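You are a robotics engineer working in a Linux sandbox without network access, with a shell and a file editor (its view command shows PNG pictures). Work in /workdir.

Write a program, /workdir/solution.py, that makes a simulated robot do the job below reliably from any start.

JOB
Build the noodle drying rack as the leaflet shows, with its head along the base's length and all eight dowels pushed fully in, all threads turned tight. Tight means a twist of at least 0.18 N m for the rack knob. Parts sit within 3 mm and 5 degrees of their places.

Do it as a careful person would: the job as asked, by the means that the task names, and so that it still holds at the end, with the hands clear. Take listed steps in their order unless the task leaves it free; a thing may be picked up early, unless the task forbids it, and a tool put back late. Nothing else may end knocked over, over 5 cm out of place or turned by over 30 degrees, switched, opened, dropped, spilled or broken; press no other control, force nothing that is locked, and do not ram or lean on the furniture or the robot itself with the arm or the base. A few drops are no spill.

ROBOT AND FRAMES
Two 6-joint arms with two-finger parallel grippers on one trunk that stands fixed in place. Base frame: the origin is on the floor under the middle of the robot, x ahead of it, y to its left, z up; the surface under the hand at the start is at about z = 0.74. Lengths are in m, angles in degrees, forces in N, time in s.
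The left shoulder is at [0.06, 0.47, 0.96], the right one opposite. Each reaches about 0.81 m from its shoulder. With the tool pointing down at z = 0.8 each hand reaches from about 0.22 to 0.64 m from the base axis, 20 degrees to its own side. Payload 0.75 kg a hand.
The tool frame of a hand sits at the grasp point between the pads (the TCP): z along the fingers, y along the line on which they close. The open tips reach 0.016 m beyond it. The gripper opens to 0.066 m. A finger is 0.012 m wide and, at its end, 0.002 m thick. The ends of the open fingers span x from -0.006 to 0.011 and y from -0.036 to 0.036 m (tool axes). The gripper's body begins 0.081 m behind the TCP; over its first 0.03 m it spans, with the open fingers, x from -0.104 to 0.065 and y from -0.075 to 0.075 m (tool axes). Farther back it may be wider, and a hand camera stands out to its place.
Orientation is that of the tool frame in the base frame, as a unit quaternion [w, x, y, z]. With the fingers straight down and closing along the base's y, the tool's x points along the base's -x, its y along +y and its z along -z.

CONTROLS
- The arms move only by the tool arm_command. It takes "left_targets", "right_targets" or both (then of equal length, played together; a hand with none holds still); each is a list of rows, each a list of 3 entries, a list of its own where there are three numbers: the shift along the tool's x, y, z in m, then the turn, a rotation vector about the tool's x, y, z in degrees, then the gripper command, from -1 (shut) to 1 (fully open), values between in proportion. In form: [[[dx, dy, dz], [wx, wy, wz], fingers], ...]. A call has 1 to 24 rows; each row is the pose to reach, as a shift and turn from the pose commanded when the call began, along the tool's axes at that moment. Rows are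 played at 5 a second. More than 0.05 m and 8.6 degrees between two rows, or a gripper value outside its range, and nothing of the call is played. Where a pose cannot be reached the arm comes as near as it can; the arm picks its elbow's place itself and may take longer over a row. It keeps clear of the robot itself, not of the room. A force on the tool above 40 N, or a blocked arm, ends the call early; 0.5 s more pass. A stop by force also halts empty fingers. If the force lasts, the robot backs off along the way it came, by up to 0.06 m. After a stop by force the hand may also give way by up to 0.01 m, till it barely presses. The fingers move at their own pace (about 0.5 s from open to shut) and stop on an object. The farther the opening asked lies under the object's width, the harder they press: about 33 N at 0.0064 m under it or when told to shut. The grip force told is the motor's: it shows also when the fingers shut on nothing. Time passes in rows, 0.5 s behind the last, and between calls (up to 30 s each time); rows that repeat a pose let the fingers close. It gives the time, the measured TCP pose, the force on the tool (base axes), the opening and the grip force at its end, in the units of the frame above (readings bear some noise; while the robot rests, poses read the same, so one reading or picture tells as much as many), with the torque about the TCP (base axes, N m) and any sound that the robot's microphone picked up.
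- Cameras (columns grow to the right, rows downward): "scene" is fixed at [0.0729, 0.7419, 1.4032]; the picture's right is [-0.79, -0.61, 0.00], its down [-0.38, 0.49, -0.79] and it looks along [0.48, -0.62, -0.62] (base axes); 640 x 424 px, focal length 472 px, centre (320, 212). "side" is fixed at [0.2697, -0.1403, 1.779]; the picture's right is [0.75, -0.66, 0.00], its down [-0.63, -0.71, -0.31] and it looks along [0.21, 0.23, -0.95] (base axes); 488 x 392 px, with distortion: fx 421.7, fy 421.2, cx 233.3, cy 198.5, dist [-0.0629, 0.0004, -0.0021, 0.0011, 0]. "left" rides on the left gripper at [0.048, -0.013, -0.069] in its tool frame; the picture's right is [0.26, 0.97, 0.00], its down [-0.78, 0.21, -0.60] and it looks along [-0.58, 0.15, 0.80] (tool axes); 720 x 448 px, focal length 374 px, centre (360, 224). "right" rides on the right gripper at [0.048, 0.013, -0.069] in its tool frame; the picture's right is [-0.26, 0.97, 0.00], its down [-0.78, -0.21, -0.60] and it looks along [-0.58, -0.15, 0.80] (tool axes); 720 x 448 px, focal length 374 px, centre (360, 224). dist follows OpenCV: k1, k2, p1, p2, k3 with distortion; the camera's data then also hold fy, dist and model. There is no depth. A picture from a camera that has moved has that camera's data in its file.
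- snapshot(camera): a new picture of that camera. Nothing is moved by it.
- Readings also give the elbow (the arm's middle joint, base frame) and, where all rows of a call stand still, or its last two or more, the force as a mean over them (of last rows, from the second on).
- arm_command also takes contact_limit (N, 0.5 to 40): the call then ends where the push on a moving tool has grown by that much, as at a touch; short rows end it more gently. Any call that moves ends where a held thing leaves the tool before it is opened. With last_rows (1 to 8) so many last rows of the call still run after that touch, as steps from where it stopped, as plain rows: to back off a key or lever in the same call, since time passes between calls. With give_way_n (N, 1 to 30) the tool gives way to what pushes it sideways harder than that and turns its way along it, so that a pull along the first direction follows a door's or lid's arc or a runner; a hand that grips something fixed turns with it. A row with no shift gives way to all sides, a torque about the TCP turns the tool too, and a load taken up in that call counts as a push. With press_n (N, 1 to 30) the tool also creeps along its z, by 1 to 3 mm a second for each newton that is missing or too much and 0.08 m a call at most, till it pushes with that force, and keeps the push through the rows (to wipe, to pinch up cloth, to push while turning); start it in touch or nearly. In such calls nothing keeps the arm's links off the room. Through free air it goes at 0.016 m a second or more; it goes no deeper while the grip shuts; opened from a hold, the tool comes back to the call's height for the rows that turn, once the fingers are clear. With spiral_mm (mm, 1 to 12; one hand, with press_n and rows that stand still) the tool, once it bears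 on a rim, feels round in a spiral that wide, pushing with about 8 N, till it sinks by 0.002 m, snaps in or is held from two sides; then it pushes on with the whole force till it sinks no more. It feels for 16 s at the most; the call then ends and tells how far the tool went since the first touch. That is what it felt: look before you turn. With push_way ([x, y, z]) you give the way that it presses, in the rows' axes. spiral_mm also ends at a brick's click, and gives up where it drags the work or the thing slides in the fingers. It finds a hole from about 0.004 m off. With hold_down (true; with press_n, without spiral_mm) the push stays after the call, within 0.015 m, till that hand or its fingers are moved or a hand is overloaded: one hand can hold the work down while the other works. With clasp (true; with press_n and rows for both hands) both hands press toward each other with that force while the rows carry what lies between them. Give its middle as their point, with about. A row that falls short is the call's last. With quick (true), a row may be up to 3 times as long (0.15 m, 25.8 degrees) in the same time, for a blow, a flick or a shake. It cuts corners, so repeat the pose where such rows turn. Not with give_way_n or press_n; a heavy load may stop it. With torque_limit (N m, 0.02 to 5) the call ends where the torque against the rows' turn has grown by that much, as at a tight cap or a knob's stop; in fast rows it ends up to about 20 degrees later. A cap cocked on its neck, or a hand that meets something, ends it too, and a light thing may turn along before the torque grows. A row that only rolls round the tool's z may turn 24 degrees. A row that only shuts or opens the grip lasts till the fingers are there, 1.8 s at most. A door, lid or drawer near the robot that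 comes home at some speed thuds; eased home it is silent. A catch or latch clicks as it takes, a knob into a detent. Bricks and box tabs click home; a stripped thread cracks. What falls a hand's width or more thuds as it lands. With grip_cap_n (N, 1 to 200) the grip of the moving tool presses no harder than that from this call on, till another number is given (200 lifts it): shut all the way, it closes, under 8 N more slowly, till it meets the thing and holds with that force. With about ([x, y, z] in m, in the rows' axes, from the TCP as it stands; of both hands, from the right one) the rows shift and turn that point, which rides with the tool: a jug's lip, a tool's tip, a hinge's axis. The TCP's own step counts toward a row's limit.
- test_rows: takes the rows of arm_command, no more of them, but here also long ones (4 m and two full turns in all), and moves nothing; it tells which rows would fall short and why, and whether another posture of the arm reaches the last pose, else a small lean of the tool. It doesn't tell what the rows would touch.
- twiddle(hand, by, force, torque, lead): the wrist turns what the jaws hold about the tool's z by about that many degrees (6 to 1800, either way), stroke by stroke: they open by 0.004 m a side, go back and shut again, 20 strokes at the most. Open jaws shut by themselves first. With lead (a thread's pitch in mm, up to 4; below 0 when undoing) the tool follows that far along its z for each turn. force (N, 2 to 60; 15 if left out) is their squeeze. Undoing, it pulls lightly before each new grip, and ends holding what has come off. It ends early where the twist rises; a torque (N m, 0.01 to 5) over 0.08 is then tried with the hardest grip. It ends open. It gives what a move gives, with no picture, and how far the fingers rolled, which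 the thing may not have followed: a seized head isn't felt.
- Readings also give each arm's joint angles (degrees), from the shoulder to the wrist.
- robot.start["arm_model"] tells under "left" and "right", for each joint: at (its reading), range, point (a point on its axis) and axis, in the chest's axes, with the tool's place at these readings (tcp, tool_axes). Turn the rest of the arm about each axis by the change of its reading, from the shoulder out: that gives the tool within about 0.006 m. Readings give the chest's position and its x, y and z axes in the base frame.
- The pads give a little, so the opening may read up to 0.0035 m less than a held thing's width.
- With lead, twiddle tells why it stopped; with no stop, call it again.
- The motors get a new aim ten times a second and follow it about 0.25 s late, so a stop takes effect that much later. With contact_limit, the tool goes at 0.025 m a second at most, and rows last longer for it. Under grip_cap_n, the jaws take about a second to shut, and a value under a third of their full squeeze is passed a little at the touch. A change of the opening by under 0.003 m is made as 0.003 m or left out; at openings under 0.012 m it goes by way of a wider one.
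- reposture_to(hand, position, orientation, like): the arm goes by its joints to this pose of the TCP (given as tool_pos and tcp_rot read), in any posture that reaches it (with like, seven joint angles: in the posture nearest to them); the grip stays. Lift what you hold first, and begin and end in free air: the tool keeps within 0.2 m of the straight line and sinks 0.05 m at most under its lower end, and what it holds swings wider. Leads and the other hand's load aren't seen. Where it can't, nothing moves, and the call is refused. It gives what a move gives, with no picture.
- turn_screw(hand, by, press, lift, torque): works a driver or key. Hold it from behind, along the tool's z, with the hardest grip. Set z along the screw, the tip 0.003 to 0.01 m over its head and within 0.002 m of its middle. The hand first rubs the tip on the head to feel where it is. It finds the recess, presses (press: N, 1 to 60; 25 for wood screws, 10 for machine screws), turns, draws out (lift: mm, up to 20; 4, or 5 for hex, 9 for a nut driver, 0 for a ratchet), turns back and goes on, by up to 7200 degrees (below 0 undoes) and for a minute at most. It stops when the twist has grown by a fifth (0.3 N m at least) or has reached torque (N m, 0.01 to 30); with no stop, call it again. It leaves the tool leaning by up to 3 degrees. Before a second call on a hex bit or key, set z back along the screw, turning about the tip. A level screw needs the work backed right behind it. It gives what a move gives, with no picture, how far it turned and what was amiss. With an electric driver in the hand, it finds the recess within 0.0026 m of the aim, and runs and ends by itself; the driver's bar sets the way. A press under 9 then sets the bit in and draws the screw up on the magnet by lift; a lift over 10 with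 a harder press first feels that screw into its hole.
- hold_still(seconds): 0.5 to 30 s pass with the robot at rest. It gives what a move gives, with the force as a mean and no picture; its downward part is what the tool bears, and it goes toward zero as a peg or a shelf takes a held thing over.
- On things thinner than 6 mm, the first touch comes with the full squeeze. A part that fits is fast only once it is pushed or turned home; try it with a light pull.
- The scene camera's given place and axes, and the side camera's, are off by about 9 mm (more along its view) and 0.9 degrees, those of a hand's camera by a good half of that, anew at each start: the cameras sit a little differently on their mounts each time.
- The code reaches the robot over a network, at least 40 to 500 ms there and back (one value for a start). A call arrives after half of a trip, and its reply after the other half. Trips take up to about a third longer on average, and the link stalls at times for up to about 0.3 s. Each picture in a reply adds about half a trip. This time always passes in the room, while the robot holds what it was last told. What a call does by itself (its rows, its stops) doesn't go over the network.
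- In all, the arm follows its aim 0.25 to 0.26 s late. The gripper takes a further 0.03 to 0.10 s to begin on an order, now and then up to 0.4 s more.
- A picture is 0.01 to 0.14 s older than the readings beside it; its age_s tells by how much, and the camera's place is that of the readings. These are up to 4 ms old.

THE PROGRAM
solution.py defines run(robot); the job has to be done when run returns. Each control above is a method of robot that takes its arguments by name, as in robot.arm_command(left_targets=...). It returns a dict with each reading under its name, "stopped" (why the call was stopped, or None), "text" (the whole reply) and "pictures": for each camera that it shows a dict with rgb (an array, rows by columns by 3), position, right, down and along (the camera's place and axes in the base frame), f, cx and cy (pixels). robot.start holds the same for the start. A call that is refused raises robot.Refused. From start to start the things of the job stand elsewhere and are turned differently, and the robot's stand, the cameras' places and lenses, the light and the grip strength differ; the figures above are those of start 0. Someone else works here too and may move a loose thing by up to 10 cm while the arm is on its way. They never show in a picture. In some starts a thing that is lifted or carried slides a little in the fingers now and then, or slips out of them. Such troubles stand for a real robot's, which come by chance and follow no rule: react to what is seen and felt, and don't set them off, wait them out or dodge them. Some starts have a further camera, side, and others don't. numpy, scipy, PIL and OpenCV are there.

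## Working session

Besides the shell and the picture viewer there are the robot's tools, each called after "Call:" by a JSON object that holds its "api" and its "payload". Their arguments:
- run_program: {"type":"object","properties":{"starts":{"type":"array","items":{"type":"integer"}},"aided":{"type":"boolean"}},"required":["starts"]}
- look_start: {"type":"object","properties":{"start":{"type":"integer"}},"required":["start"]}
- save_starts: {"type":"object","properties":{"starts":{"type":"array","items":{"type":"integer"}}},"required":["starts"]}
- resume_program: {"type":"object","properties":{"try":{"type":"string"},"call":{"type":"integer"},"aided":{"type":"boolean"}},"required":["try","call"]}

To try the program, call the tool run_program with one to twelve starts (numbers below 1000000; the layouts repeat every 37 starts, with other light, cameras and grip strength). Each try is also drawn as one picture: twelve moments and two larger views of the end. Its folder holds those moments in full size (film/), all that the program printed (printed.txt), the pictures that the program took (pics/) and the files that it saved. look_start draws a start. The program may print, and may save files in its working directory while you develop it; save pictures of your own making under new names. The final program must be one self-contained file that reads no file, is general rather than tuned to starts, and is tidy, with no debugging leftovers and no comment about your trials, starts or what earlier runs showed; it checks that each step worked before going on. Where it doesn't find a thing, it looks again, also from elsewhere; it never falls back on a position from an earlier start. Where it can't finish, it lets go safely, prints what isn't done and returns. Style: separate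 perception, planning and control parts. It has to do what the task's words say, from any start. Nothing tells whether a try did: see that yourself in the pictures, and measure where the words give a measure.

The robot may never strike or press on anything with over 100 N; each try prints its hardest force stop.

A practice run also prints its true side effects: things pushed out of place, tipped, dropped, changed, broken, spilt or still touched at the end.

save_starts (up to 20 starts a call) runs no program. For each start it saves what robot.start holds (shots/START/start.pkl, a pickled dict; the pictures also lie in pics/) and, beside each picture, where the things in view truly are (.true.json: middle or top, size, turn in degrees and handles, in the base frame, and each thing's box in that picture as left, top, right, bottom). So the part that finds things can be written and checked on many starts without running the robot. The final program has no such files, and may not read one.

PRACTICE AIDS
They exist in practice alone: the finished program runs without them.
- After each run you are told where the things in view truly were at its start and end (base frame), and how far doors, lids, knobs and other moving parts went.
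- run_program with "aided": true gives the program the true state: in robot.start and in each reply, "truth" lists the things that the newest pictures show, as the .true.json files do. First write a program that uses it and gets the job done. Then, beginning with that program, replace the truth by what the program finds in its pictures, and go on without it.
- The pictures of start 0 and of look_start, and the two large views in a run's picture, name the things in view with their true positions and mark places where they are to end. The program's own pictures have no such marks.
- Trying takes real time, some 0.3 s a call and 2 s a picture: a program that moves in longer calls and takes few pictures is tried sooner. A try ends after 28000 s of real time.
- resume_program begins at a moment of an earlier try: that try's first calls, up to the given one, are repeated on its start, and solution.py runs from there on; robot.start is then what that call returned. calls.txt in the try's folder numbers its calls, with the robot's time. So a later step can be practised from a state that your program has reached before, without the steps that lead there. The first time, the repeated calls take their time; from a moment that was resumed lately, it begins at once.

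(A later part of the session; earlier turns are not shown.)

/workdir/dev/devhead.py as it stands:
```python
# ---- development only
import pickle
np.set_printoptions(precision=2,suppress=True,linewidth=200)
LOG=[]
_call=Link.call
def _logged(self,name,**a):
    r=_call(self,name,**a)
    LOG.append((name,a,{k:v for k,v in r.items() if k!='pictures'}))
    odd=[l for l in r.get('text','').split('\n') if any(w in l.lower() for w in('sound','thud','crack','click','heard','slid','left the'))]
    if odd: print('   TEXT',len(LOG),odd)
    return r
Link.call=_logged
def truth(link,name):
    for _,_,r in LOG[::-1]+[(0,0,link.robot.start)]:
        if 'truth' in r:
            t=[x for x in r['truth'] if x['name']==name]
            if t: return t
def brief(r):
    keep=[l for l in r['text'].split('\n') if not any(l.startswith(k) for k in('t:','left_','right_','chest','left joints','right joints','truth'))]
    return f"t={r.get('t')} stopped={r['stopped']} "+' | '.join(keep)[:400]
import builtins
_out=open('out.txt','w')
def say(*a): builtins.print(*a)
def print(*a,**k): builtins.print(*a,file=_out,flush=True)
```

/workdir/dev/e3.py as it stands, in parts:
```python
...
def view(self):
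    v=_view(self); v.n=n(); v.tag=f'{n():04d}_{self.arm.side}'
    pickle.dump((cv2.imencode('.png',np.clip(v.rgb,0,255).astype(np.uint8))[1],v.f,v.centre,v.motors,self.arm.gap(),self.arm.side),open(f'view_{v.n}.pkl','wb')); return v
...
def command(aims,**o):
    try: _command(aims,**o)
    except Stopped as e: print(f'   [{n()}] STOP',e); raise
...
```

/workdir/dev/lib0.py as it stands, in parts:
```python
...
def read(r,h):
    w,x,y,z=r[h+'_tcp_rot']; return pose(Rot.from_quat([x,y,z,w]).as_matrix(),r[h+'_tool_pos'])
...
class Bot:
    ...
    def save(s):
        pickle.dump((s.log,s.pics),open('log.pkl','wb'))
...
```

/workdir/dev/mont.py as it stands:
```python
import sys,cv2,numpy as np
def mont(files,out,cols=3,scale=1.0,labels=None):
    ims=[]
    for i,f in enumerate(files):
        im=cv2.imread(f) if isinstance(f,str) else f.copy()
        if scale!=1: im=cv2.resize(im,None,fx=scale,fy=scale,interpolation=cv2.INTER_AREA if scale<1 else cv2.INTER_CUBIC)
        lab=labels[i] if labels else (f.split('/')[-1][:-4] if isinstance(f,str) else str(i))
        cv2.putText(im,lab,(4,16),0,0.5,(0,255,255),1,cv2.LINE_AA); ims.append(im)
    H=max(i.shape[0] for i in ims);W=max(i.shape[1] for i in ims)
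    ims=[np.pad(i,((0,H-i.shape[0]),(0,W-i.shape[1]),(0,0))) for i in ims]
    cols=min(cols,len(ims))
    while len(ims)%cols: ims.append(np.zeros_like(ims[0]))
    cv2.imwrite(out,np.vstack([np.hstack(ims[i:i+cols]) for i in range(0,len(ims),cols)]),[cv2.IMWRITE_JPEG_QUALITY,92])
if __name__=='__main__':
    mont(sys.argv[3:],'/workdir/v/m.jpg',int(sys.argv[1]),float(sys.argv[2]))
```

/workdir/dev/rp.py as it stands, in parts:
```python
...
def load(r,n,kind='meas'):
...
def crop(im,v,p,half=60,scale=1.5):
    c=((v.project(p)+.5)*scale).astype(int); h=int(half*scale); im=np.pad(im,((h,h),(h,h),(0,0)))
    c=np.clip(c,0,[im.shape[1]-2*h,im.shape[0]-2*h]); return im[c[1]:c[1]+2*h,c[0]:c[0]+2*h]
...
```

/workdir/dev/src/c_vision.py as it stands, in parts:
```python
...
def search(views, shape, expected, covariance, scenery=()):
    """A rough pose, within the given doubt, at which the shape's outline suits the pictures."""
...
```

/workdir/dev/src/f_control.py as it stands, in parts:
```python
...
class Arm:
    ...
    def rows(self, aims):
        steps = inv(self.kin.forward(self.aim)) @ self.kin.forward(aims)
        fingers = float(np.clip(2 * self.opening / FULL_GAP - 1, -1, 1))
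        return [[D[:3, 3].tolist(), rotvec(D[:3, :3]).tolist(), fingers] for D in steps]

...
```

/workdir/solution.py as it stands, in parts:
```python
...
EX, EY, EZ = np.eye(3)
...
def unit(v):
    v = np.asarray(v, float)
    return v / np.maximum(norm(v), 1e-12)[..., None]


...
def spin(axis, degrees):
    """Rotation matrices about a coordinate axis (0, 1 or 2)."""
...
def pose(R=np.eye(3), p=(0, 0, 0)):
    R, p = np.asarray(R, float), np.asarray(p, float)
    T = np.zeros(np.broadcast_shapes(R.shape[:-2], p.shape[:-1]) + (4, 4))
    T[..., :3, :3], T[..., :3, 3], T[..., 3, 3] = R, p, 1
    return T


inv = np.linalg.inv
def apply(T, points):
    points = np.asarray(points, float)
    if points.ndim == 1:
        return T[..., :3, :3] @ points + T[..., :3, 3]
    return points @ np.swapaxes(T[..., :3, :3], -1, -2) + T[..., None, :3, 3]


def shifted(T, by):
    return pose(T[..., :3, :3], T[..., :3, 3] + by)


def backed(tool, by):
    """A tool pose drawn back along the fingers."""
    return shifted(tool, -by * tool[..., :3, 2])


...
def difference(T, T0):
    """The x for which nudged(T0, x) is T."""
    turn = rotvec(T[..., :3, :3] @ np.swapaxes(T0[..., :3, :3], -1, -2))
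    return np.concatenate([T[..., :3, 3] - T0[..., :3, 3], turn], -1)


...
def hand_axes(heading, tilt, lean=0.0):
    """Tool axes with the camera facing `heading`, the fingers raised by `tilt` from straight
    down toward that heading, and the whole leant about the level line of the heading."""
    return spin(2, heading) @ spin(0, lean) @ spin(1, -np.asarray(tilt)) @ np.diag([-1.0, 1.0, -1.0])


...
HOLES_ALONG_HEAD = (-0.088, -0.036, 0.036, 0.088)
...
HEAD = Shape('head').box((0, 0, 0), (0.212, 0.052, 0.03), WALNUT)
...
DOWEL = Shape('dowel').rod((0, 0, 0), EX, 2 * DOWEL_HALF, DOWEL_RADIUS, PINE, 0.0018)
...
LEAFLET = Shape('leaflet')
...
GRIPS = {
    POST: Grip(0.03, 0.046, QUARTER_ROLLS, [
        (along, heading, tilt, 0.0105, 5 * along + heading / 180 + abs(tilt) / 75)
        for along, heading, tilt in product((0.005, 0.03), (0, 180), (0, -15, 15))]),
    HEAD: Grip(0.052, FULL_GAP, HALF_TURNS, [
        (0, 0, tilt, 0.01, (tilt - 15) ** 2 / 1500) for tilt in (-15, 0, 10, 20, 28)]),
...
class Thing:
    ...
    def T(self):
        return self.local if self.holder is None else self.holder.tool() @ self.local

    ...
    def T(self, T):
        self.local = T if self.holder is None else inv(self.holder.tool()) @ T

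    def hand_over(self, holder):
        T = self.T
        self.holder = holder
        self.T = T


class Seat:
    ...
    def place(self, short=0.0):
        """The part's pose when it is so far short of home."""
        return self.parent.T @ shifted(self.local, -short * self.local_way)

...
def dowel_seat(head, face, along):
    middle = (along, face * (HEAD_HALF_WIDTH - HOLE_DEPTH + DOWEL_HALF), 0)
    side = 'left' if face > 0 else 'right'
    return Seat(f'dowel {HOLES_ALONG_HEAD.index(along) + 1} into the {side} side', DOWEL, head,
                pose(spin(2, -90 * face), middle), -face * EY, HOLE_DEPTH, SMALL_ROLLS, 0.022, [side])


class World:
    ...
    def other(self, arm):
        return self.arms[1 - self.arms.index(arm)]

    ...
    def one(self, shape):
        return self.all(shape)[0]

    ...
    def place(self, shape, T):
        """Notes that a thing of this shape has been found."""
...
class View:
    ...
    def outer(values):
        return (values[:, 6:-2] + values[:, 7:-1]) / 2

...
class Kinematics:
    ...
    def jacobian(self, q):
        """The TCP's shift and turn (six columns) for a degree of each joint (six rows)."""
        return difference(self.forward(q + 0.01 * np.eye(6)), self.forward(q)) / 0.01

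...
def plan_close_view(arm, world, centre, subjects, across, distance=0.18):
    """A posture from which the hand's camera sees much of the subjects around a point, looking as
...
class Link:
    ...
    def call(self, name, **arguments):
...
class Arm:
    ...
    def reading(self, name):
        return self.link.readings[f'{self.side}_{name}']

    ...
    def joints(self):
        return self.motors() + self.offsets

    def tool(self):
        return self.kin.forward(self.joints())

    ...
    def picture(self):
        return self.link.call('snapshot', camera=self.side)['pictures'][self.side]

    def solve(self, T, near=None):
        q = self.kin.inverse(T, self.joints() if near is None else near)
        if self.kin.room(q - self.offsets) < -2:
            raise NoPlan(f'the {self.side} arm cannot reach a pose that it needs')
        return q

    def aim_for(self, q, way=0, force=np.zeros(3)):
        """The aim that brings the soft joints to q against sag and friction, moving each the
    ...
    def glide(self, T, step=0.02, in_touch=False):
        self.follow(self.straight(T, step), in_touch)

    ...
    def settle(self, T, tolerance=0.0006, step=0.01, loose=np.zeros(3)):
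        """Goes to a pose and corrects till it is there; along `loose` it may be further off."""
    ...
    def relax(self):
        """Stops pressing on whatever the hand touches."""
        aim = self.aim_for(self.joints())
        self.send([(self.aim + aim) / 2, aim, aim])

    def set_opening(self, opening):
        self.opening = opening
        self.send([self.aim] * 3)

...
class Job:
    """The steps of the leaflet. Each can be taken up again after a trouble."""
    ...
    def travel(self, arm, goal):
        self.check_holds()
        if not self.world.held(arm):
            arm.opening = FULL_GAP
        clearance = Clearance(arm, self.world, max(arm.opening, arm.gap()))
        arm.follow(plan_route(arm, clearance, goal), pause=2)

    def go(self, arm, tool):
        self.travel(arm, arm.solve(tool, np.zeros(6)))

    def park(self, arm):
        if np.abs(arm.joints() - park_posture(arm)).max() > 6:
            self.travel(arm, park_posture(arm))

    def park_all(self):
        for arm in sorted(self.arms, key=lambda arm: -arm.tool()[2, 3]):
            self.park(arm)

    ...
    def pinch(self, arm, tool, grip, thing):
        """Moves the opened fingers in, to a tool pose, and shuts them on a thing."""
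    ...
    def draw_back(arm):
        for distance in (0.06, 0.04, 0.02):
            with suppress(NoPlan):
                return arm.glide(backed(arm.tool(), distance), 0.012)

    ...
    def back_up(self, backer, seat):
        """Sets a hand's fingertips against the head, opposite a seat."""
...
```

View /workdir/v/m.png

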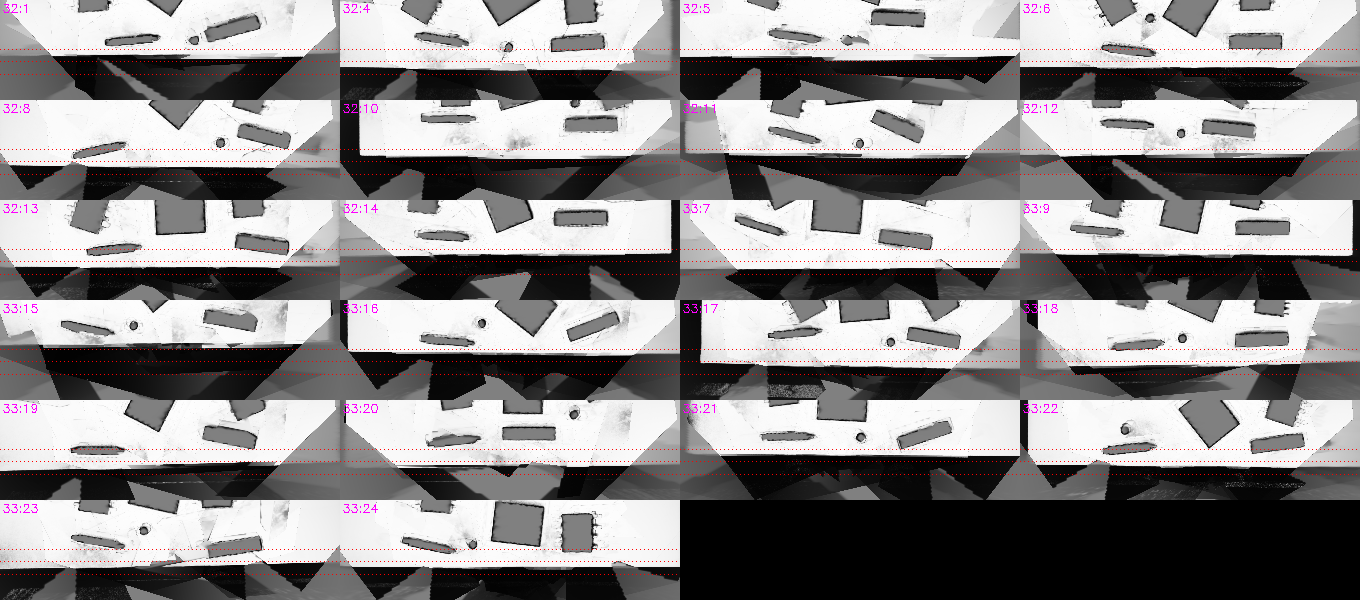

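```bash
cd /workdir/runs; sed -n '/== 3/,$p' 033_start17/out.txt | cut -c1-200; echo; sed -n '/== 11/,$p' 033_start19/out.txt | grep -v "measure\|advance" | cut -c1-200; sed -n '/== 3/,/== 4/p' 033_start24/out.txt | cut -c1-200; cat ../dev/dl.py ../dev/dv.py | head -80
```

```text
== 3 the base within reach call 80 t=175.0 real 191
   [84] measure knob 50/58x43/51 d=[0.1 1.  0.7] 0.1deg
   [87] measure knob 52/56x46/50 d=[ 0.  -0.3  0.8] 0.3deg
   [91] measure knob 40/43x35/38 d=[ 0.2 -0.   0.3] 0.2deg
   [80-93] take knob right cost 0.8 gap 0.0324
   [80-99] set_aside knob [ 0.6  -0.48  0.75]
   [102] measure post 64/66x7/7 d=[ 0.6 -0.1 -0.7] 0.3deg base 34/34x19/19 d=[ 0.   0.7 -0.3] 0.1deg relerr [-0.6  0.8  0.4]
   TEXT 110 ['stopped in row 4 (right hand): the held thing left the tool; the commanded pose is now the measured one']
   [111] STOP a move was stopped: stopped in row 4 (right hand): the held thing left the tool; the commanded pose is now the measured one
the base within reach: a move was stopped: stopped in row 4 (right hand): the held thing left the tool; the commanded pose is now the measured one
   [116] measure post 39/62x2/7 d=[-0.4  0.4 -0.1] 0.1deg base 5/56x2/30 d=[ 0.3 -0.1  0.3] 0.3deg
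the base within reach: the fingers did not close on the post
   [126] find_missing: still {}
   [129] measure post 59/65x7/7 d=[-0.   0.3 -0.4] 0.4deg base 59/59x30/30 d=[-0.1  0.6 -0. ] 0.3deg relerr [-0.1  0.3  0.4]
   drag end [1.1  0.64 1.47] [('rack base', [0.366, -0.076, 0.757], 82.0, 0), ('rack post', [0.366, -0.076, 0.865], -7.0, 0)]
   [150] measure base 227/227x50/50 d=[-0.2  5.4 -0.1] 9.9deg post 38/46x7/13 d=[ 0.4  4.1 -0.6] 1.3deg relerr [ 0.6 -1.2 -0.5]
   [126-150] slide right [ 0.37 -0.08] 0 -> [ 0.37 -0.08] -9
== 4 the head onto the post call 150 t=327.7 real 315
   [153] measure head 96/97x20/20 d=[0.  0.2 1.2] 0.2deg
   [156] measure head 100/100x20/20 d=[ 0.4  0.1 -0.2] 0.1deg
   [158] measure head 94/102x12/20 d=[ 0.5  0.1 -0.2] 0.1deg
   [150-160] take head right cost 0.6 gap 0.0515
   TEXT 161 ['heard: thud', 'stopped in row 5 (right hand): the held thing left the tool; the commanded pose is now the measured one']
   [162] STOP a move was stopped: stopped in row 5 (right hand): the held thing left the tool; the commanded pose is now the measured one
the head onto the post: a move was stopped: stopped in row 5 (right hand): the held thing left the tool; the commanded pose is now the measured one
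   [166] find_missing: still {}
the head onto the post: there is no free spot for the head
the head onto the post: there is no free spot for the head
the head onto the post: there is no free spot for the head
the head onto the post: there is no free spot for the head
the head onto the post: there is no free spot for the head
the head onto the post: there is no free spot for the head
Not done: the head onto the post and all that follows it.

== 11 dowel 1 into the right side call 456 t=1014.2 real 932
   [456-469] take dowel right cost 0.5 gap 0.0108
   [469-475] present [45.22  1.41]
   [497] press 17.3 | 3:2.6 3:7.2 3:10.5 3:12.8 3:15.8 3:17.8 3:18.0 6:18.4 9:18.6 12:18.8 15:19.7 18:21.9 18:25.2 18:29.9 18:30.3 | drift [2.8 4.3 2.3]
   [500-503] check_dowel True 0.0
== 12 dowel 2 into the right side call 503 t=1110.7 real 1035
   [503-515] take dowel right cost 0.2 gap 0.0108
   [515-521] present [44.78  2.18]
   [553] press 19.6 | 3:4.3 3:7.3 3:11.3 3:13.5 3:16.0 3:16.5 6:17.0 9:18.2 12:18.3 15:20.1 15:23.1 15:27.1 15:31.1 15:31.9 | drift [2.5 4.1 2.3]
   [556-559] check_dowel True 0.0
== 13 dowel 3 into the right side call 559 t=1223.8 real 1144
   [559-569] take dowel right cost 0.6 gap 0.0105
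   [569-575] present [45.57  1.99]
   [595] press 23.8 | 3:0.1 6:0.2 9:0.3 12:1.0 15:2.3 18:9.7 18:19.6 18:30.5 18:44.4 18:46.6 | drift [5.5 2.9 3.1]
dowel 3 into the right side: the dowel does not stick in its hole
   [610] find_missing: still {'dowel': 1}
   [614] find_missing: still {'dowel': 1}
   [652] find_missing: still {}
   [652-662] take dowel right cost 0.1 gap 0.0108
   [662-667] present [45.94  2.07]
   [687] press 19.6 | 3:5.2 3:12.2 3:19.0 3:21.4 3:21.8 6:21.7 9:21.8 12:22.2 15:26.0 15:31.9 15:33.3 | drift [2.9 5.8 2.6]
   [690-693] check_dowel True 0.0
== 14 dowel 4 into the right side call 693 t=1531.0 real 1410
dowel 4 into the right side: there is no free spot for the dowel
dowel 4 into the right side: there is no free spot for the dowel
dowel 4 into the right side: there is no free spot for the dowel
dowel 4 into the right side: there is no free spot for the dowel
dowel 4 into the right side: there is no free spot for the dowel
dowel 4 into the right side: there is no free spot for the dowel
dowel 4 into the right side: there is no free spot for the dowel
Not done: dowel 4 into the right side and all that follows it.
== 3 the base within reach call 91 t=219.5 real 236
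   [96] measure post 103/110x5/7 d=[-2.2  4.5  1.7] 0.4deg base 67/67x26/26 d=[-2.2  2.  -0.1] 0.5deg relerr [-0.1 -2.5 -1.8]
   drag end [ 1.4   0.48 -0.24] [('rack base', [0.374, -0.058, 0.757], -71.0, 0), ('rack post', [0.374, -0.058, 0.867], -162.0, 0)]
   [115] measure base 310/320x119/126 d=[-4.7 -0.3 -0.6] 9.6deg post 16/39x9/14 d=[-0.7 -0.   1.3] 1.2deg relerr [4.  0.3 1.9]
   [91-115] slide right [ 0.38 -0.06] 9 -> [ 0.37 -0.06] 18
== 4 the head onto the post call 115 t=290.5 real 289
import pickle,json,glob,time,sys
for _f in sorted(glob.glob('/workdir/dev/src/*.py')): exec(compile(open(_f).read(),_f,'exec'))
np.set_printoptions(precision=3,suppress=True,linewidth=200)
def start(s): return pickle.load(open(f'/workdir/shots/{s}/start.pkl','rb'))
def things(s):
    out={}
    for f in glob.glob(f'/workdir/shots/{s}/pics/*.true.json'):
        for t in json.load(open(f))['things']: out[(t['name'],tuple(t['centre']))]=t
    D={}
    for (n,_),t in out.items(): D.setdefault(n,[]).append(t)
    return D
class FakeRobot:
    class Refused(Exception): pass
    def __init__(s,st): s.start=st
def plot(W,extra=(),name='m'):
    S=900; top=np.full((700,1300,3),255,np.uint8); side=np.full((600,1300,3),255,np.uint8)
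    def ball(c,r,col):
        cv2.circle(top,(int(650-c[1]*S),int(700-c[0]*S)),max(1,int(r*S)),col,1); cv2.circle(side,(int(650-c[1]*S),int(590-(c[2]-.74)*S)),max(1,int(r*S)),col,1)
    for t in W.things:
        for lo,hi in t.shape.boxes:
            P=apply(t.T,np.where(SIGNS>0,hi,lo))
            for im,Q in((top,np.c_[650-P[:,1]*S,700-P[:,0]*S]),(side,np.c_[650-P[:,1]*S,590-(P[:,2]-.74)*S])): cv2.polylines(im,[cv2.convexHull(Q.astype(np.int32))],True,(0,120,0) if t.shape is not LEAFLET else (200,200,200),1)
    for (a,q),col in zip([(a,a.joints()) for a in W.arms]+list(extra),[(255,0,0),(0,0,255),(0,160,255),(200,0,200)]):
        for c,r in zip(*a.kin.balls(q,hand_balls(a.gap(),a.side))): ball(c,r,col)
    cv2.imwrite(f'/workdir/v/{name}.jpg',cv2.resize(np.vstack([top,side]),None,fx=.7,fy=.7,interpolation=cv2.INTER_AREA))
from dl import *
from mont import mont
class ReplayLink:
    def __init__(s,st): s.robot=FakeRobot(st); s.readings=st; s.pic=None
    def call(s,name,camera): return {'pictures':{camera:s.pic}}
def load022(s):
    LOG,pics,moves,st=pickle.load(open(f'/workdir/runs/022_start{s}/log.pkl','rb'))
    link=ReplayLink(st); A={h:Arm(link,h) for h in('left','right')}; C={c:Camera(A[c]) for c in A}; V=[]
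    for tag,c,p,r in pics:
        if c not in A: continue
        link.pic=p; link.readings=r; v=C[c].view(); v.tag=tag; v.name=c; V.append(v)
    return A,V,C
def true_things(s):
    D=things(s); out=[]
    for n,sh,off in(('rack base',BASE,90),('rack post',POST,180),('rack head',HEAD,90),('rack knob',KNOB,0),('dowel',DOWEL,0),('dowel rest',REST,0),('leaflet',LEAFLET,90)):
        for t in D.get(n,[]):
            T=level(*t['centre'],t['yaw']+off)
            if sh is LEAFLET: T=T@pose(p=(-.096,0,-.133))
            out.append(Thing(sh,T))
    return out
def draw(view,bodies,scenery=(),scale=1.5,reach=3):
    im=cv2.resize(np.clip(view.rgb,0,255).astype(np.uint8)[:,:,::-1],None,fx=scale,fy=scale,interpolation=cv2.INTER_CUBIC)
    scene=[(b.shape,b.T) for b in bodies]+list(scenery)
    for b in bodies:
        P,N,mode,*k=visible_edges(view,b.shape,b.T,scene)
        if not len(P): continue
        uv=view.project(P); off,sure=find_edges(view,uv,N,mode,*k,reach)
        for p,o,su,m in zip(uv,off,sure,mode):
            c=(255,0,0) if su<.23 else (0,0,255) if abs(o)>1.5 else [(0,255,0),(0,255,255),(255,255,0)][m]
            cv2.circle(im,tuple(((p+0.5)*scale*16-8).astype(int)),18,c,-1,cv2.LINE_AA,4)
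    return im

def measured(W,V,th,H):
    """measure, leaving the views where the best fit put them"""
    g=measure.__globals__; f=g['fit']; keep={}
    class Spy(Body):
        made=[]
        def __init__(s,shape,*a): Body0.__init__(s,shape,*a); Spy.made.append(s)
    def spy(views,bodies,*a,**k):
        Spy.made=[]; g['Body']=Spy
        try: out=f(views,bodies,*a,**k)
        finally: g['Body']=Body0
        keep[id(out[0])]=[b.T for b in Spy.made]; return out
    Body0=g['Body']; g['fit']=spy
    try: B=measure(W,V,th,H)
    finally: g['fit']=f
    for v,T in zip(V,keep[id(B[0])]): v.T=T
    return B
```

```bash
cd /workdir/runs; python - <<'E'
from PIL import Image
ims=[Image.open(f'033_start{s}/film.png').crop((0,600,640,1000)) for s in(17,19,24)]
ims.append(Image.open('033_start17/film.png').crop((0,200,1280,600)).resize((640,200)))
M=Image.new('RGB',(1280,800))
for i,im in enumerate(ims): M.paste(im,(640*(i%2),400*(i//2)))
M.save('../v/m.png')
E
```

```text
(no output)
```

View /workdir/v/m.png

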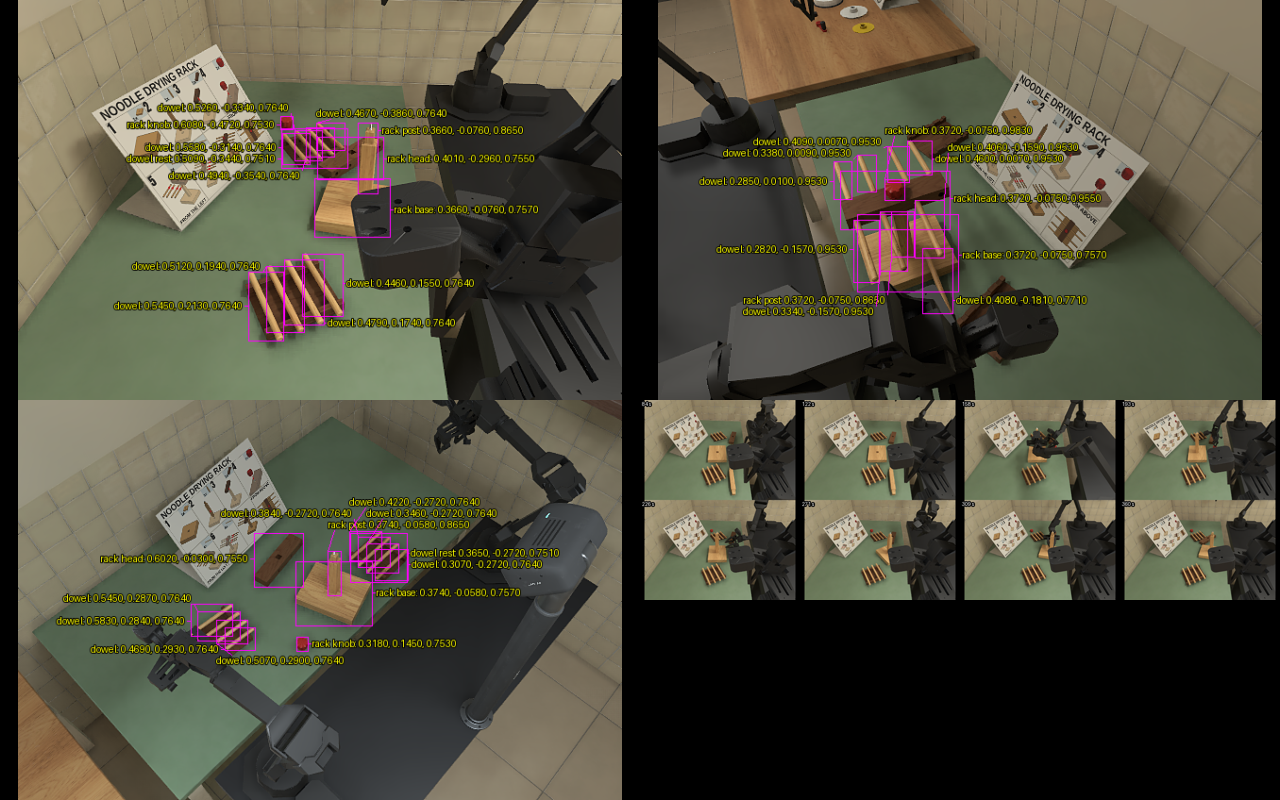

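```bash
cd /workdir/runs; python - <<'E'
import glob,re,numpy as np,collections
ent=collections.Counter(); rows=[]
for f in sorted(glob.glob('03[23]_start*/out.txt')):
    slips=[];D=[]
    for l in open(f):
        m=re.search(r'press ([\d.-]+) \| (.*) \| drift \[(.*)\]',l)
        if not m: continue
        tr=float(m[1]); seq=[tuple(map(float,x.split(':'))) for x in m[2].split()]; dr=list(map(float,m[3].split()))
        e=next((F for F,c in seq if c>tr-12),None); ent[e]+=1
        full=next((F for F,c in seq if c>tr-3),None)
        if e is None or e>6 or full is None or full>6 or dr[1]>8: rows.append((f[:11],l.strip()[:170]))
        # slip onset
        s=next((seq[i][0] for i in range(1,len(seq)) if seq[i][0]>=12 and seq[i][1]-seq[i-1][1]>1.4),None); slips.append(s); D.append(dr[1])
    print(f[:11],slips,np.round(D,0))
print(ent)
for r in rows: print(*r)
E
```

```text
032_start1/ [None, 21.0, None, None, None, 12.0, None, None, None] [2. 2. 4. 1. 3. 3. 2. 3. 3.]
032_start10 [18.0, None, None, None, 21.0, 12.0, 21.0, None, None] [2. 3. 2. 4. 6. 5. 7. 4. 6.]
032_start11 [None, None, None, None, None, None, None, None, None, None] [1. 0. 1. 1. 1. 2. 7. 4. 3. 1.]
032_start12 [18.0, None, None, None, None, 18.0, None, None] [2. 3. 3. 4. 4. 6. 5. 7.]
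032_start13 [None, None, None, None, None, None, None, 12.0] [2. 1. 3. 4. 3. 2. 4. 3.]
032_start14 [15.0, 15.0, 15.0, 15.0, 18.0, 15.0, 18.0, None] [2. 3. 4. 3. 2. 2. 1. 1.]
032_start4/ [21.0, None, None, None, None, None, None, None, None] [2. 2. 2. 1. 3. 3. 3. 4. 8.]
032_start5/ [None, None, None, None, None, None, None, 21.0] [1. 1. 2. 2. 2. 2. 3. 5.]
032_start6/ [None, 21.0, None, None, None, None, None, None] [1. 3. 3. 3. 2. 4. 5. 8.]
032_start7/ [] []
032_start8/ [None, None, None, None, None, None, None, None] [2. 2. 3. 4. 5. 5. 5. 7.]
032_start9/ [] []
033_start15 [None, None, 15.0, None, None, 15.0, 15.0, 18.0, 18.0] [ 3.  2.  2.  1.  2.  4.  5.  7. 18.]
033_start16 [None, None, None, None, None, None, None, None, None] [1. 1. 2. 3. 2. 2. 1. 1. 3.]
033_start17 [] []
033_start18 [None, None, None, None, None, None, None, None, None, 12.0, 18.0, None] [1. 1. 3. 1. 3. 2. 1. 0. 1. 3. 4. 3.]
033_start19 [21.0, 18.0, 12.0, None, 18.0, 15.0, 18.0, 15.0] [2. 3. 4. 4. 4. 4. 3. 6.]
033_start20 [18.0, 18.0, 18.0, 18.0, 18.0, None, 18.0, 15.0] [2. 2. 2. 3. 2. 3. 4. 8.]
033_start21 [None, None, None, None, None, None, None, None, None] [1. 2. 1. 2. 2. 3. 2. 2. 2.]
033_start22 [15.0, None, 15.0, 12.0, 15.0, 18.0, None, None] [3. 1. 2. 2. 2. 2. 1. 3.]
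033_start23 [None, 15.0, None, 15.0, 15.0, 15.0, 15.0, 15.0] [5. 4. 4. 6. 1. 2. 4. 4.]
033_start24 [] []
033_start7/ [18.0, None, None, None, 15.0, 15.0, 18.0, 15.0] [2. 2. 2. 3. 2. 2. 2. 3.]
033_start9/ [None, 12.0, None, None, 21.0, 18.0, 18.0, None] [3. 2. 3. 3. 4. 3. 6. 5.]
Counter({3.0: 134, 6.0: 18, None: 12, 9.0: 4, 12.0: 3, 18.0: 1})
032_start1/ [395] press 24.5 | 3:-0.1 6:0.1 9:0.2 12:0.3 12:-0.1 | drift [1.1 1.3 0.5]
032_start1/ [465] press 21.0 | 3:0.2 6:0.3 9:0.4 12:13.4 12:21.6 12:22.6 15:24.4 15:24.8 18:27.4 18:30.9 18:31.1 | drift [3.1 3.4 2.3]
032_start10 [473] press 19.0 | 3:3.0 3:6.5 3:8.5 3:8.4 6:8.6 9:8.7 12:18.2 12:18.0 15:18.3 15:18.3 | drift [3.2 4.7 4.9]
032_start10 [563] press 23.4 | 3:0.1 6:0.4 9:0.5 12:0.6 12:0.4 | drift [1.4 4.3 0.2]
032_start11 [331] press 21.2 | 3:-0.0 6:0.1 9:0.1 12:0.2 12:0.1 | drift [1.  0.5 0.7]
032_start11 [393] press 20.9 | 3:-0.0 6:-0.1 9:0.0 12:0.2 12:0.4 | drift [2.8 0.8 0.7]
032_start12 [523] press 21.9 | 3:0.2 6:1.3 9:11.2 9:22.2 9:22.5 12:22.9 15:24.0 18:28.6 18:32.3 18:31.6 | drift [4.2 6.  4.5]
032_start13 [418] press 20.7 | 3:0.0 6:0.2 9:9.9 9:20.9 9:21.3 12:21.6 15:21.8 15:21.1 | drift [1.8 3.1 1.4]
032_start13 [458] press 18.7 | 3:3.8 3:9.9 3:15.2 3:15.6 6:15.7 9:15.6 12:15.7 15:15.7 18:15.8 18:15.3 | drift [1.3 2.  1. ]
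032_start13 [534] press 23.2 | 3:0.1 6:0.3 9:0.7 12:21.6 12:22.3 15:22.6 18:22.7 18:22.0 | drift [3.  2.6 2.3]
032_start4/ [365] press 22.5 | 3:-0.3 6:0.0 9:0.3 12:0.5 12:-0.6 | drift [2.8 1.  0.5]
032_start5/ [421] press 20.0 | 3:0.1 6:0.2 9:10.9 9:20.7 9:21.6 12:21.7 15:21.7 15:21.2 | drift [2.1 1.5 1.2]
033_start15 [414] press 20.9 | 3:-0.1 6:0.3 9:0.5 12:0.5 12:-0.3 | drift [1.9 0.8 0.4]
033_start15 [646] press 20.0 | 3:0.7 6:0.5 9:19.7 9:22.2 9:22.7 12:22.9 15:24.2 18:28.8 18:28.2 | drift [ 5.3 18.  10.5]
033_start16 [509] press 22.9 | 3:0.0 6:-0.1 9:-0.0 12:-0.1 12:0.6 | drift [1.2 0.8 0.7]
033_start18 [426] press 22.5 | 3:0.0 6:0.1 9:0.3 12:0.3 12:0.5 | drift [1.6 1.1 0.8]
033_start18 [534] press 23.2 | 3:0.1 6:0.1 9:0.3 12:0.2 12:0.5 | drift [2.3 1.1 0.4]
033_start18 [556] press 23.2 | 3:0.1 6:0.1 9:0.0 12:0.1 12:-0.2 | drift [1.1 0.5 0.2]
033_start18 [575] press 23.3 | 3:0.1 6:-0.1 9:-0.1 12:-0.1 12:-0.2 | drift [0.8 1.3 0.5]
033_start18 [602] press 22.3 | 3:0.1 6:0.3 9:0.3 12:16.9 12:22.7 12:23.6 15:29.5 15:35.7 15:35.9 | drift [3.6 3.  1.8]
033_start18 [650] press 17.6 | 3:5.3 3:12.5 3:14.4 3:14.4 6:14.6 9:14.6 12:14.5 15:14.5 18:17.0 18:20.3 18:24.7 18:29.6 18:30.3 | drift [2.1 3.5 0.7]
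033_start19 [595] press 23.8 | 3:0.1 6:0.2 9:0.3 12:1.0 15:2.3 18:9.7 18:19.6 18:30.5 18:44.4 18:46.6 | drift [5.5 2.9 3.1]
033_start20 [578] press 17.7 | 3:6.5 3:14.9 3:17.9 3:18.1 6:18.1 9:18.3 12:18.0 15:19.5 18:27.0 18:27.5 | drift [2.3 8.5 2.7]
033_start21 [419] press 22.0 | 3:0.0 6:0.2 9:0.3 12:0.5 12:0.3 | drift [1.1 1.8 0.6]
```

```bash
cd /workdir/dev; python -c "
import json
d=json.load(open('/workdir/shots/21/pics/'+sorted(f for f in __import__('os').listdir('/workdir/shots/21/pics') if 'true' in f)[0])); print(d.keys()); print(set(k for t in d['things'] for k in t))"; grep -n "^== 8" ../runs/033_start21/out.txt
cat > e4.py <<'E'
def snap(J,tag):
    r=J.arms[0].link.call('snapshot',camera='scene'); T=r.get('truth',[])
    h=[x for x in T if x['name']=='rack head']; D=[x for x in T if x['name']=='dowel' and x['centre'][2]>.9]
    print('  SNAP',tag,[(x['centre'],x['yaw'],x['tilt']) for x in h+D+[x for x in T if x['name']=='rack base']],[round(1000*float((np.array(x['centre'])-h[0]['centre'])@spin(2,h[0]['yaw'])@EX),1) for x in D] if h else '')
def press_to(pusher,backer,way,forces,J):
    arms, signs = (pusher, backer), (1, -1)
    starts = [arm.tool() for arm in arms]
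    steering, balance, closed = np.zeros((2, 6)), 0.0, 0.0
    def aims(share):
        goals = [arm.solve(T) for arm, T in zip(arms, (shifted(starts[0], closed * way), starts[1]))]
        ahead = np.clip(20 * (pusher.solve(shifted(pusher.tool(), 0.002 * way)) - pusher.joints()), -1, 1)
        return [arm.aim_for(q, share * ahead * (sign > 0), share * (sign * force - balance) * way) + share * steer for arm, q, sign, steer in zip(arms, goals, signs, steering)]
    for force in forces:
        shorts = np.array([difference(start, arm.tool()) for arm, start in zip(arms, starts)])
        along = shorts[:, :3] @ way
        gained, closed = along[1] - along[0] - closed, along[1] - along[0]
        if closed>.012: break
        balance -= 200 * (along[1] + gained / 2)
        shorts[:, :3] -= np.outer(along, way)
        steering += [0.5 * np.linalg.lstsq(arm.kin.jacobian(arm.joints()).T, short, 1e-6)[0] for arm, short in zip(arms, shorts)]
        steering = np.clip(steering, -1.5, 1.5)
        command({arm: [(arm.aim + aim) / 2, aim, aim] for arm, aim in zip(arms, aims(1))})
        snap(J,f'{force} closed {closed*1000:.1f} F {np.array(pusher.reading("contact_force"))@way:.0f}')
    command(dict(zip(arms, zip(*[aims(share) for share in (0.8, 0.6, 0.4, 0.2, 0, 0)]))))
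def exp(self,seat,later):
    W=self.world; dowel=[t for t in W.fitted if t.shape is DOWEL][0]; head=W.one(HEAD); L=inv(head.T)@dowel.T
    seat=dowel_seat(head,int(np.sign(L[1,3])),min(HOLES_ALONG_HEAD,key=lambda a:abs(a-L[0,3]))); seat.part=dowel
    arm=next(a for a in self.arms if a.side in seat.sides); backer=W.other(arm); grip=GRIPS[DOWEL]
    def grab():
        self.go(arm, backed(dowel.T @ grip.holds[0], 0.05)); self.doubted.append(dowel); self.pinch(arm, dowel.T @ grip.holds[0], grip, dowel)
    snap(self,'start'); grab(); snap(self,'gripped'); T=arm.tool()
    for k in(4,8,12,16):
        arm.glide(shifted(T,-k*.001*seat.way),0.002,in_touch=True); snap(self,f'pull {k} got {(arm.tool()[:3,3]-T[:3,3])@seat.way*1000:.1f}')
    arm.glide(T,0.002,in_touch=True); snap(self,'back')
    dowel.hand_over(arm); self.back_up(backer,seat)
    press_to(arm,backer,seat.way,[3,3,3,6,6,9,12,15,18,21,24,27,30,33,33],self)
    dowel.hand_over(None); arm.set_opening(grip.opening); backer.glide(shifted(backer.tool(), 0.015 * seat.way + 0.04 * EZ), 0.01); self.draw_back(arm); snap(self,'let go')
    dowel.T=seat.place(); self.park(backer)
    grab(); snap(self,'gripped'); T=arm.tool()
    for k in(4,8,12,16):
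        arm.glide(shifted(T,-k*.001*seat.way),0.002,in_touch=True); snap(self,f'pull {k} got {(arm.tool()[:3,3]-T[:3,3])@seat.way*1000:.1f}')
    raise RuntimeError('end')
Job.fit_dowel=exp
E
echo "dict(resume='/workdir/runs/033_start21/state_8.pkl',last=8)" > cfg.txt; cat src/*.py devhead.py e3.py e4.py > ../solution.py
```

```text
dict_keys(['time_s', 'things'])
{'tilt', 'foot_top_z', 'centre', 'box', 'size', 'yaw', 'name'}
85:== 8 dowel 2 into the left side call 293 t=633.8 real 584
```

Call:
{"api": "resume_program", "payload": {"try": "033_start21", "call": 293, "aided": true}}

```text
start 21: the program ran to its end; ended at 735 s after 74 calls; force stops 0; side effects: rack dowel is still touched; picture: runs/036_start21/film.png
truly, at the start (base frame, m): rack base middle [0.495, 0.031, 0.757], turned 178.0 degrees; rack post middle [0.351, 0.243, 0.755], turned 91.0 degrees; rack head middle [0.361, -0.3, 0.755], turned 19.0 degrees; dowel middle [0.496, 0.266, 0.764], turned -83.0 degrees; dowel middle [0.534, 0.27, 0.764], turned -83.0 degrees; dowel middle [0.572, 0.275, 0.764], turned -83.0 degrees; dowel middle [0.609, 0.28, 0.764], turned -83.0 degrees; dowel middle [0.568, -0.297, 0.764], turned -89.0 degrees; dowel middle [0.608, -0.296, 0.764], turned -89.0 degrees; dowel middle [0.646, -0.295, 0.764], turned -89.0 degrees; dowel middle [0.684, -0.294, 0.764], turned -89.0 degrees; rack knob middle [0.35, -0.043, 0.753], turned -94.0 degrees; dowel rest middle [0.552, 0.272, 0.751], turned -83.0 degrees
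truly, at the end (base frame, m): rack base middle [0.404, -0.141, 0.757], turned 123.0 degrees; rack post middle [0.404, -0.141, 0.865], turned -58.0 degrees; rack head middle [0.403, -0.141, 0.955], turned -58.0 degrees; dowel middle [0.496, 0.266, 0.764], turned -83.0 degrees; dowel middle [0.534, 0.27, 0.764], turned -83.0 degrees; dowel middle [0.572, 0.275, 0.764], turned -83.0 degrees; dowel middle [0.277, -0.104, 0.952], turned -58.0 degrees; dowel middle [0.568, -0.297, 0.764], turned -89.0 degrees; dowel middle [0.608, -0.296, 0.764], turned -89.0 degrees; dowel middle [0.646, -0.295, 0.764], turned -89.0 degrees; dowel middle [0.684, -0.294, 0.764], turned -89.0 degrees; rack knob middle [0.403, -0.141, 0.983], turned -92.0 degrees; dowel rest middle [0.626, -0.296, 0.751], turned -89.0 degrees
CRASH
calls 367 real 112 Traceback (most recent call last): | RuntimeError: end |  |
```

```bash
cd /workdir/runs; d=$(ls -d */ | tail -1); echo $d; cut -c1-220 $d/out.txt | head -60
```

```text
036_start21/
== 8 dowel 2 into the left side call 293 t=633.9 real 0
  SNAP start [([0.404, -0.141, 0.955], -58.0, 0), ([0.286, -0.116, 0.953], -58.0, 9), ([0.404, -0.141, 0.757], 123.0, 0)] [-83.7]
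  SNAP gripped [([0.404, -0.141, 0.955], -58.0, 0), ([0.285, -0.117, 0.953], -57.0, 8), ([0.404, -0.141, 0.757], 123.0, 0)] [-83.4]
  SNAP pull 4 got -4.7 [([0.404, -0.141, 0.955], -58.0, 0), ([0.282, -0.113, 0.953], -57.0, 8), ([0.404, -0.141, 0.757], 123.0, 0)] [-88.4]
  SNAP pull 8 got -9.5 [([0.404, -0.141, 0.955], -58.0, 0), ([0.28, -0.109, 0.953], -58.0, 8), ([0.404, -0.141, 0.757], 123.0, 0)] [-92.8]
  SNAP pull 12 got -13.2 [([0.404, -0.141, 0.955], -58.0, 0), ([0.278, -0.106, 0.953], -58.0, 8), ([0.404, -0.141, 0.757], 123.0, 0)] [-96.5]
  SNAP pull 16 got -16.9 [([0.403, -0.141, 0.955], -58.0, 0), ([0.275, -0.103, 0.952], -58.0, 8), ([0.404, -0.141, 0.757], 123.0, 0)] [-100.1]
  SNAP back [([0.407, -0.145, 0.955], -57.0, 1), ([0.284, -0.116, 0.954], -58.0, 8), ([0.404, -0.141, 0.757], 123.0, 0)] [-91.3]
   [316] measure head 176/191x110/119 d=[ 2.6 -3.8  0.4] 1.2deg
  SNAP 3 closed 0.0 F -9 [([0.406, -0.145, 0.955], -57.0, 1), ([0.284, -0.116, 0.954], -58.0, 8), ([0.404, -0.141, 0.757], 123.0, 0)] [-90.8]
  SNAP 3 closed 1.9 F -20 [([0.407, -0.145, 0.955], -57.0, 2), ([0.285, -0.117, 0.955], -58.0, 8), ([0.404, -0.141, 0.757], 123.0, 0)] [-89.9]
  SNAP 3 closed 2.4 F -18 [([0.407, -0.145, 0.955], -57.0, 2), ([0.285, -0.117, 0.955], -58.0, 8), ([0.404, -0.141, 0.757], 123.0, 0)] [-89.9]
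  SNAP 6 closed 2.5 F -19 [([0.408, -0.145, 0.955], -57.0, 2), ([0.286, -0.117, 0.955], -58.0, 8), ([0.404, -0.141, 0.757], 123.0, 0)] [-89.9]
  SNAP 6 closed 3.0 F -6 [([0.407, -0.141, 0.955], -57.0, 1), ([0.288, -0.119, 0.957], -58.0, 8), ([0.404, -0.141, 0.757], 123.0, 0)] [-83.3]
  SNAP 9 closed 8.6 F -27 [([0.408, -0.145, 0.955], -57.0, 2), ([0.289, -0.123, 0.957], -58.0, 8), ([0.404, -0.141, 0.757], 123.0, 0)] [-83.3]
  SNAP 12 closed 9.3 F -30 [([0.408, -0.146, 0.955], -57.0, 2), ([0.289, -0.124, 0.957], -58.0, 8), ([0.404, -0.141, 0.757], 123.0, 0)] [-83.3]
  SNAP 15 closed 9.5 F -25 [([0.407, -0.147, 0.955], -57.0, 2), ([0.289, -0.125, 0.957], -58.0, 8), ([0.404, -0.141, 0.757], 123.0, 0)] [-82.7]
  SNAP 18 closed 9.4 F -16 [([0.407, -0.147, 0.955], -57.0, 2), ([0.289, -0.125, 0.957], -58.0, 8), ([0.404, -0.141, 0.757], 123.0, 0)] [-82.7]
  SNAP 21 closed 9.5 F -13 [([0.406, -0.147, 0.955], -57.0, 2), ([0.288, -0.124, 0.955], -58.0, 9), ([0.404, -0.141, 0.757], 123.0, 0)] [-83.6]
  SNAP 24 closed 11.1 F -39 [([0.406, -0.147, 0.955], -57.0, 2), ([0.288, -0.124, 0.955], -58.0, 9), ([0.404, -0.141, 0.757], 123.0, 0)] [-83.6]
  SNAP let go [([0.404, -0.141, 0.955], -58.0, 0), ([0.286, -0.117, 0.953], -58.0, 9), ([0.404, -0.141, 0.757], 123.0, 0)] [-82.9]
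  SNAP gripped [([0.404, -0.141, 0.955], -58.0, 0), ([0.286, -0.117, 0.953], -58.0, 9), ([0.404, -0.141, 0.757], 123.0, 0)] [-82.9]
  SNAP pull 4 got -3.4 [([0.403, -0.141, 0.955], -58.0, 0), ([0.283, -0.114, 0.952], -58.0, 9), ([0.404, -0.141, 0.757], 123.0, 0)] [-86.5]
  SNAP pull 8 got -6.9 [([0.404, -0.141, 0.955], -58.0, 0), ([0.282, -0.111, 0.953], -58.0, 9), ([0.404, -0.141, 0.757], 123.0, 0)] [-90.1]
  SNAP pull 12 got -10.7 [([0.403, -0.141, 0.955], -58.0, 0), ([0.279, -0.108, 0.952], -58.0, 9), ([0.404, -0.141, 0.757], 123.0, 0)] [-93.7]
  SNAP pull 16 got -14.6 [([0.403, -0.141, 0.955], -58.0, 0), ([0.277, -0.104, 0.952], -58.0, 9), ([0.404, -0.141, 0.757], 123.0, 0)] [-98.1]
Traceback (most recent call last):
  File "solution.py", line 2358, in run
    try: J.run()
         ~~~~~^^
  File "solution.py", line 2224, in run
    step()
    ~~~~^^
  File "solution.py", line 2204, in <lambda>
    yield seat.name, lambda: self.fit_dowel(seat, seats)
                             ~~~~~~~~~~~~~~^^^^^^^^^^^^^
  File "solution.py", line 2403, in exp
    raise RuntimeError('end')
RuntimeError: end
```

```bash
cd /workdir; ls v | head -50; ls -d runs/00*; ls runs/003*/pics 2>/dev/null | head -20; ls runs/00[1-4]*/ | head -60
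```

```text
a.jpg
a.png
left.jpg
m.jpg
m.png
right.jpg
scene.jpg
side.jpg
runs/003_start0
runs/004_start0
runs/005_start0
runs/006_start0
runs/007_start0
runs/008_start0
runs/009_start0
000_left.json
000_left.png
000_right.json
000_right.png
000_scene.json
000_scene.png
000_side.json
000_side.png
002_left.json
002_left.png
004_left.json
004_left.png
007_left.json
007_left.png
009_left.json
009_left.png
012_left.json
012_left.png
014_right.json
014_right.png
runs/003_start0/:
calls.txt
film
film.png
log.pkl
pics
printed.txt
solution.py

runs/004_start0/:
calls.txt
film
film.png
log.pkl
pics
printed.txt
solution.py
```

```bash
cd /workdir/dev; python - <<'E'
s=open('e4.py').read()
i=s.index('def exp(')
s=s[:i]+'''def exp(self,seat,later):
    W=self.world; Lf=W.one(LEAFLET).T
    for arm,y in zip(self.arms*2,(.1,-.1,0.03,-.16)):
        try:
            self.park(W.other(arm)); c=apply(Lf,(.04,y,.08))
            q,_=plan_close_view(arm,W,c,[],[Lf[:3,1],Lf[:3,:3]@unit((.5,0,1))]*3,.13); self.travel(arm,q); v=self.cameras[arm].view(); cv2.imwrite(f'leaf_{y}.png',np.clip(v.rgb,0,255).astype(np.uint8)[...,::-1])
        except Trouble as e: print(e)
    self.park_all()
    dowel=[t for t in W.fitted if t.shape is DOWEL][0]; head=W.one(HEAD); L=inv(head.T)@dowel.T
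    seat=dowel_seat(head,int(np.sign(L[1,3])),min(HOLES_ALONG_HEAD,key=lambda a:abs(a-L[0,3]))); seat.part=dowel
    arm=next(a for a in self.arms if a.side in seat.sides); backer=W.other(arm)
    self.back_up(backer,seat)
    R=hand_axes(0,20); tool=seat.place()@pose(p=(-.082,0,-.003))@pose(R,-R@(-.0075,0,.004))
    self.go(arm,backed(shifted(tool,-.02*seat.way),.05)); arm.set_opening(0); arm.settle(shifted(tool,-.02*seat.way),.001); arm.settle(shifted(tool,-.004*seat.way),.001); snap(self,'ready')
    cv2.imwrite('ready.png',arm.picture()['rgb'][...,::-1])
    try: press_to(arm,backer,seat.way,[3,3,3,6,6,9,12,15,18,21,24,27,30,33,36,39,39],self)
    except Trouble as e: print(e)
    arm.relax(); backer.relax()
    arm.glide(shifted(tool,-.02*seat.way),.005); backer.glide(shifted(backer.tool(), 0.015 * seat.way + 0.04 * EZ), 0.01); snap(self,'let go')
    raise RuntimeError('end')
Job.fit_dowel=exp
'''
s=s.replace("if closed>.012: break","if closed>.025: break")
open('e4.py','w').write(s)
E
cat src/*.py devhead.py e3.py e4.py > ../solution.py
```

```text
(no output)
```

Call:
{"api": "resume_program", "payload": {"try": "033_start21", "call": 293, "aided": true}}

```text
start 21: the program ran to its end; ended at 731 s after 59 calls; force stops 1, the hardest at 40 N; side effects: none; picture: runs/037_start21/film.png
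truly, at the start (base frame, m): rack base middle [0.495, 0.031, 0.757], turned 178.0 degrees; rack post middle [0.351, 0.243, 0.755], turned 91.0 degrees; rack head middle [0.361, -0.3, 0.755], turned 19.0 degrees; dowel middle [0.496, 0.266, 0.764], turned -83.0 degrees; dowel middle [0.534, 0.27, 0.764], turned -83.0 degrees; dowel middle [0.572, 0.275, 0.764], turned -83.0 degrees; dowel middle [0.609, 0.28, 0.764], turned -83.0 degrees; dowel middle [0.568, -0.297, 0.764], turned -89.0 degrees; dowel middle [0.608, -0.296, 0.764], turned -89.0 degrees; dowel middle [0.646, -0.295, 0.764], turned -89.0 degrees; dowel middle [0.684, -0.294, 0.764], turned -89.0 degrees; rack knob middle [0.35, -0.043, 0.753], turned -94.0 degrees; dowel rest middle [0.552, 0.272, 0.751], turned -83.0 degrees
truly, at the end (base frame, m): rack base middle [0.404, -0.141, 0.757], turned 123.0 degrees; rack post middle [0.404, -0.141, 0.865], turned -57.0 degrees; rack head middle [0.404, -0.141, 0.955], turned -57.0 degrees; dowel middle [0.496, 0.266, 0.764], turned -83.0 degrees; dowel middle [0.534, 0.27, 0.764], turned -83.0 degrees; dowel middle [0.572, 0.275, 0.764], turned -83.0 degrees; dowel middle [0.285, -0.118, 0.953], turned -58.0 degrees; dowel middle [0.568, -0.297, 0.764], turned -89.0 degrees; dowel middle [0.608, -0.296, 0.764], turned -89.0 degrees; dowel middle [0.646, -0.295, 0.764], turned -89.0 degrees; dowel middle [0.684, -0.294, 0.764], turned -89.0 degrees; rack knob middle [0.404, -0.141, 0.983], turned -91.0 degrees; dowel rest middle [0.626, -0.296, 0.751], turned -89.0 degrees
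CRASH
calls 352 real 76 a move was stopped: stopped in row 3 (left hand): the force on the tool passed its limit a | Traceback (most recent call last): | RuntimeError: end |  |
```

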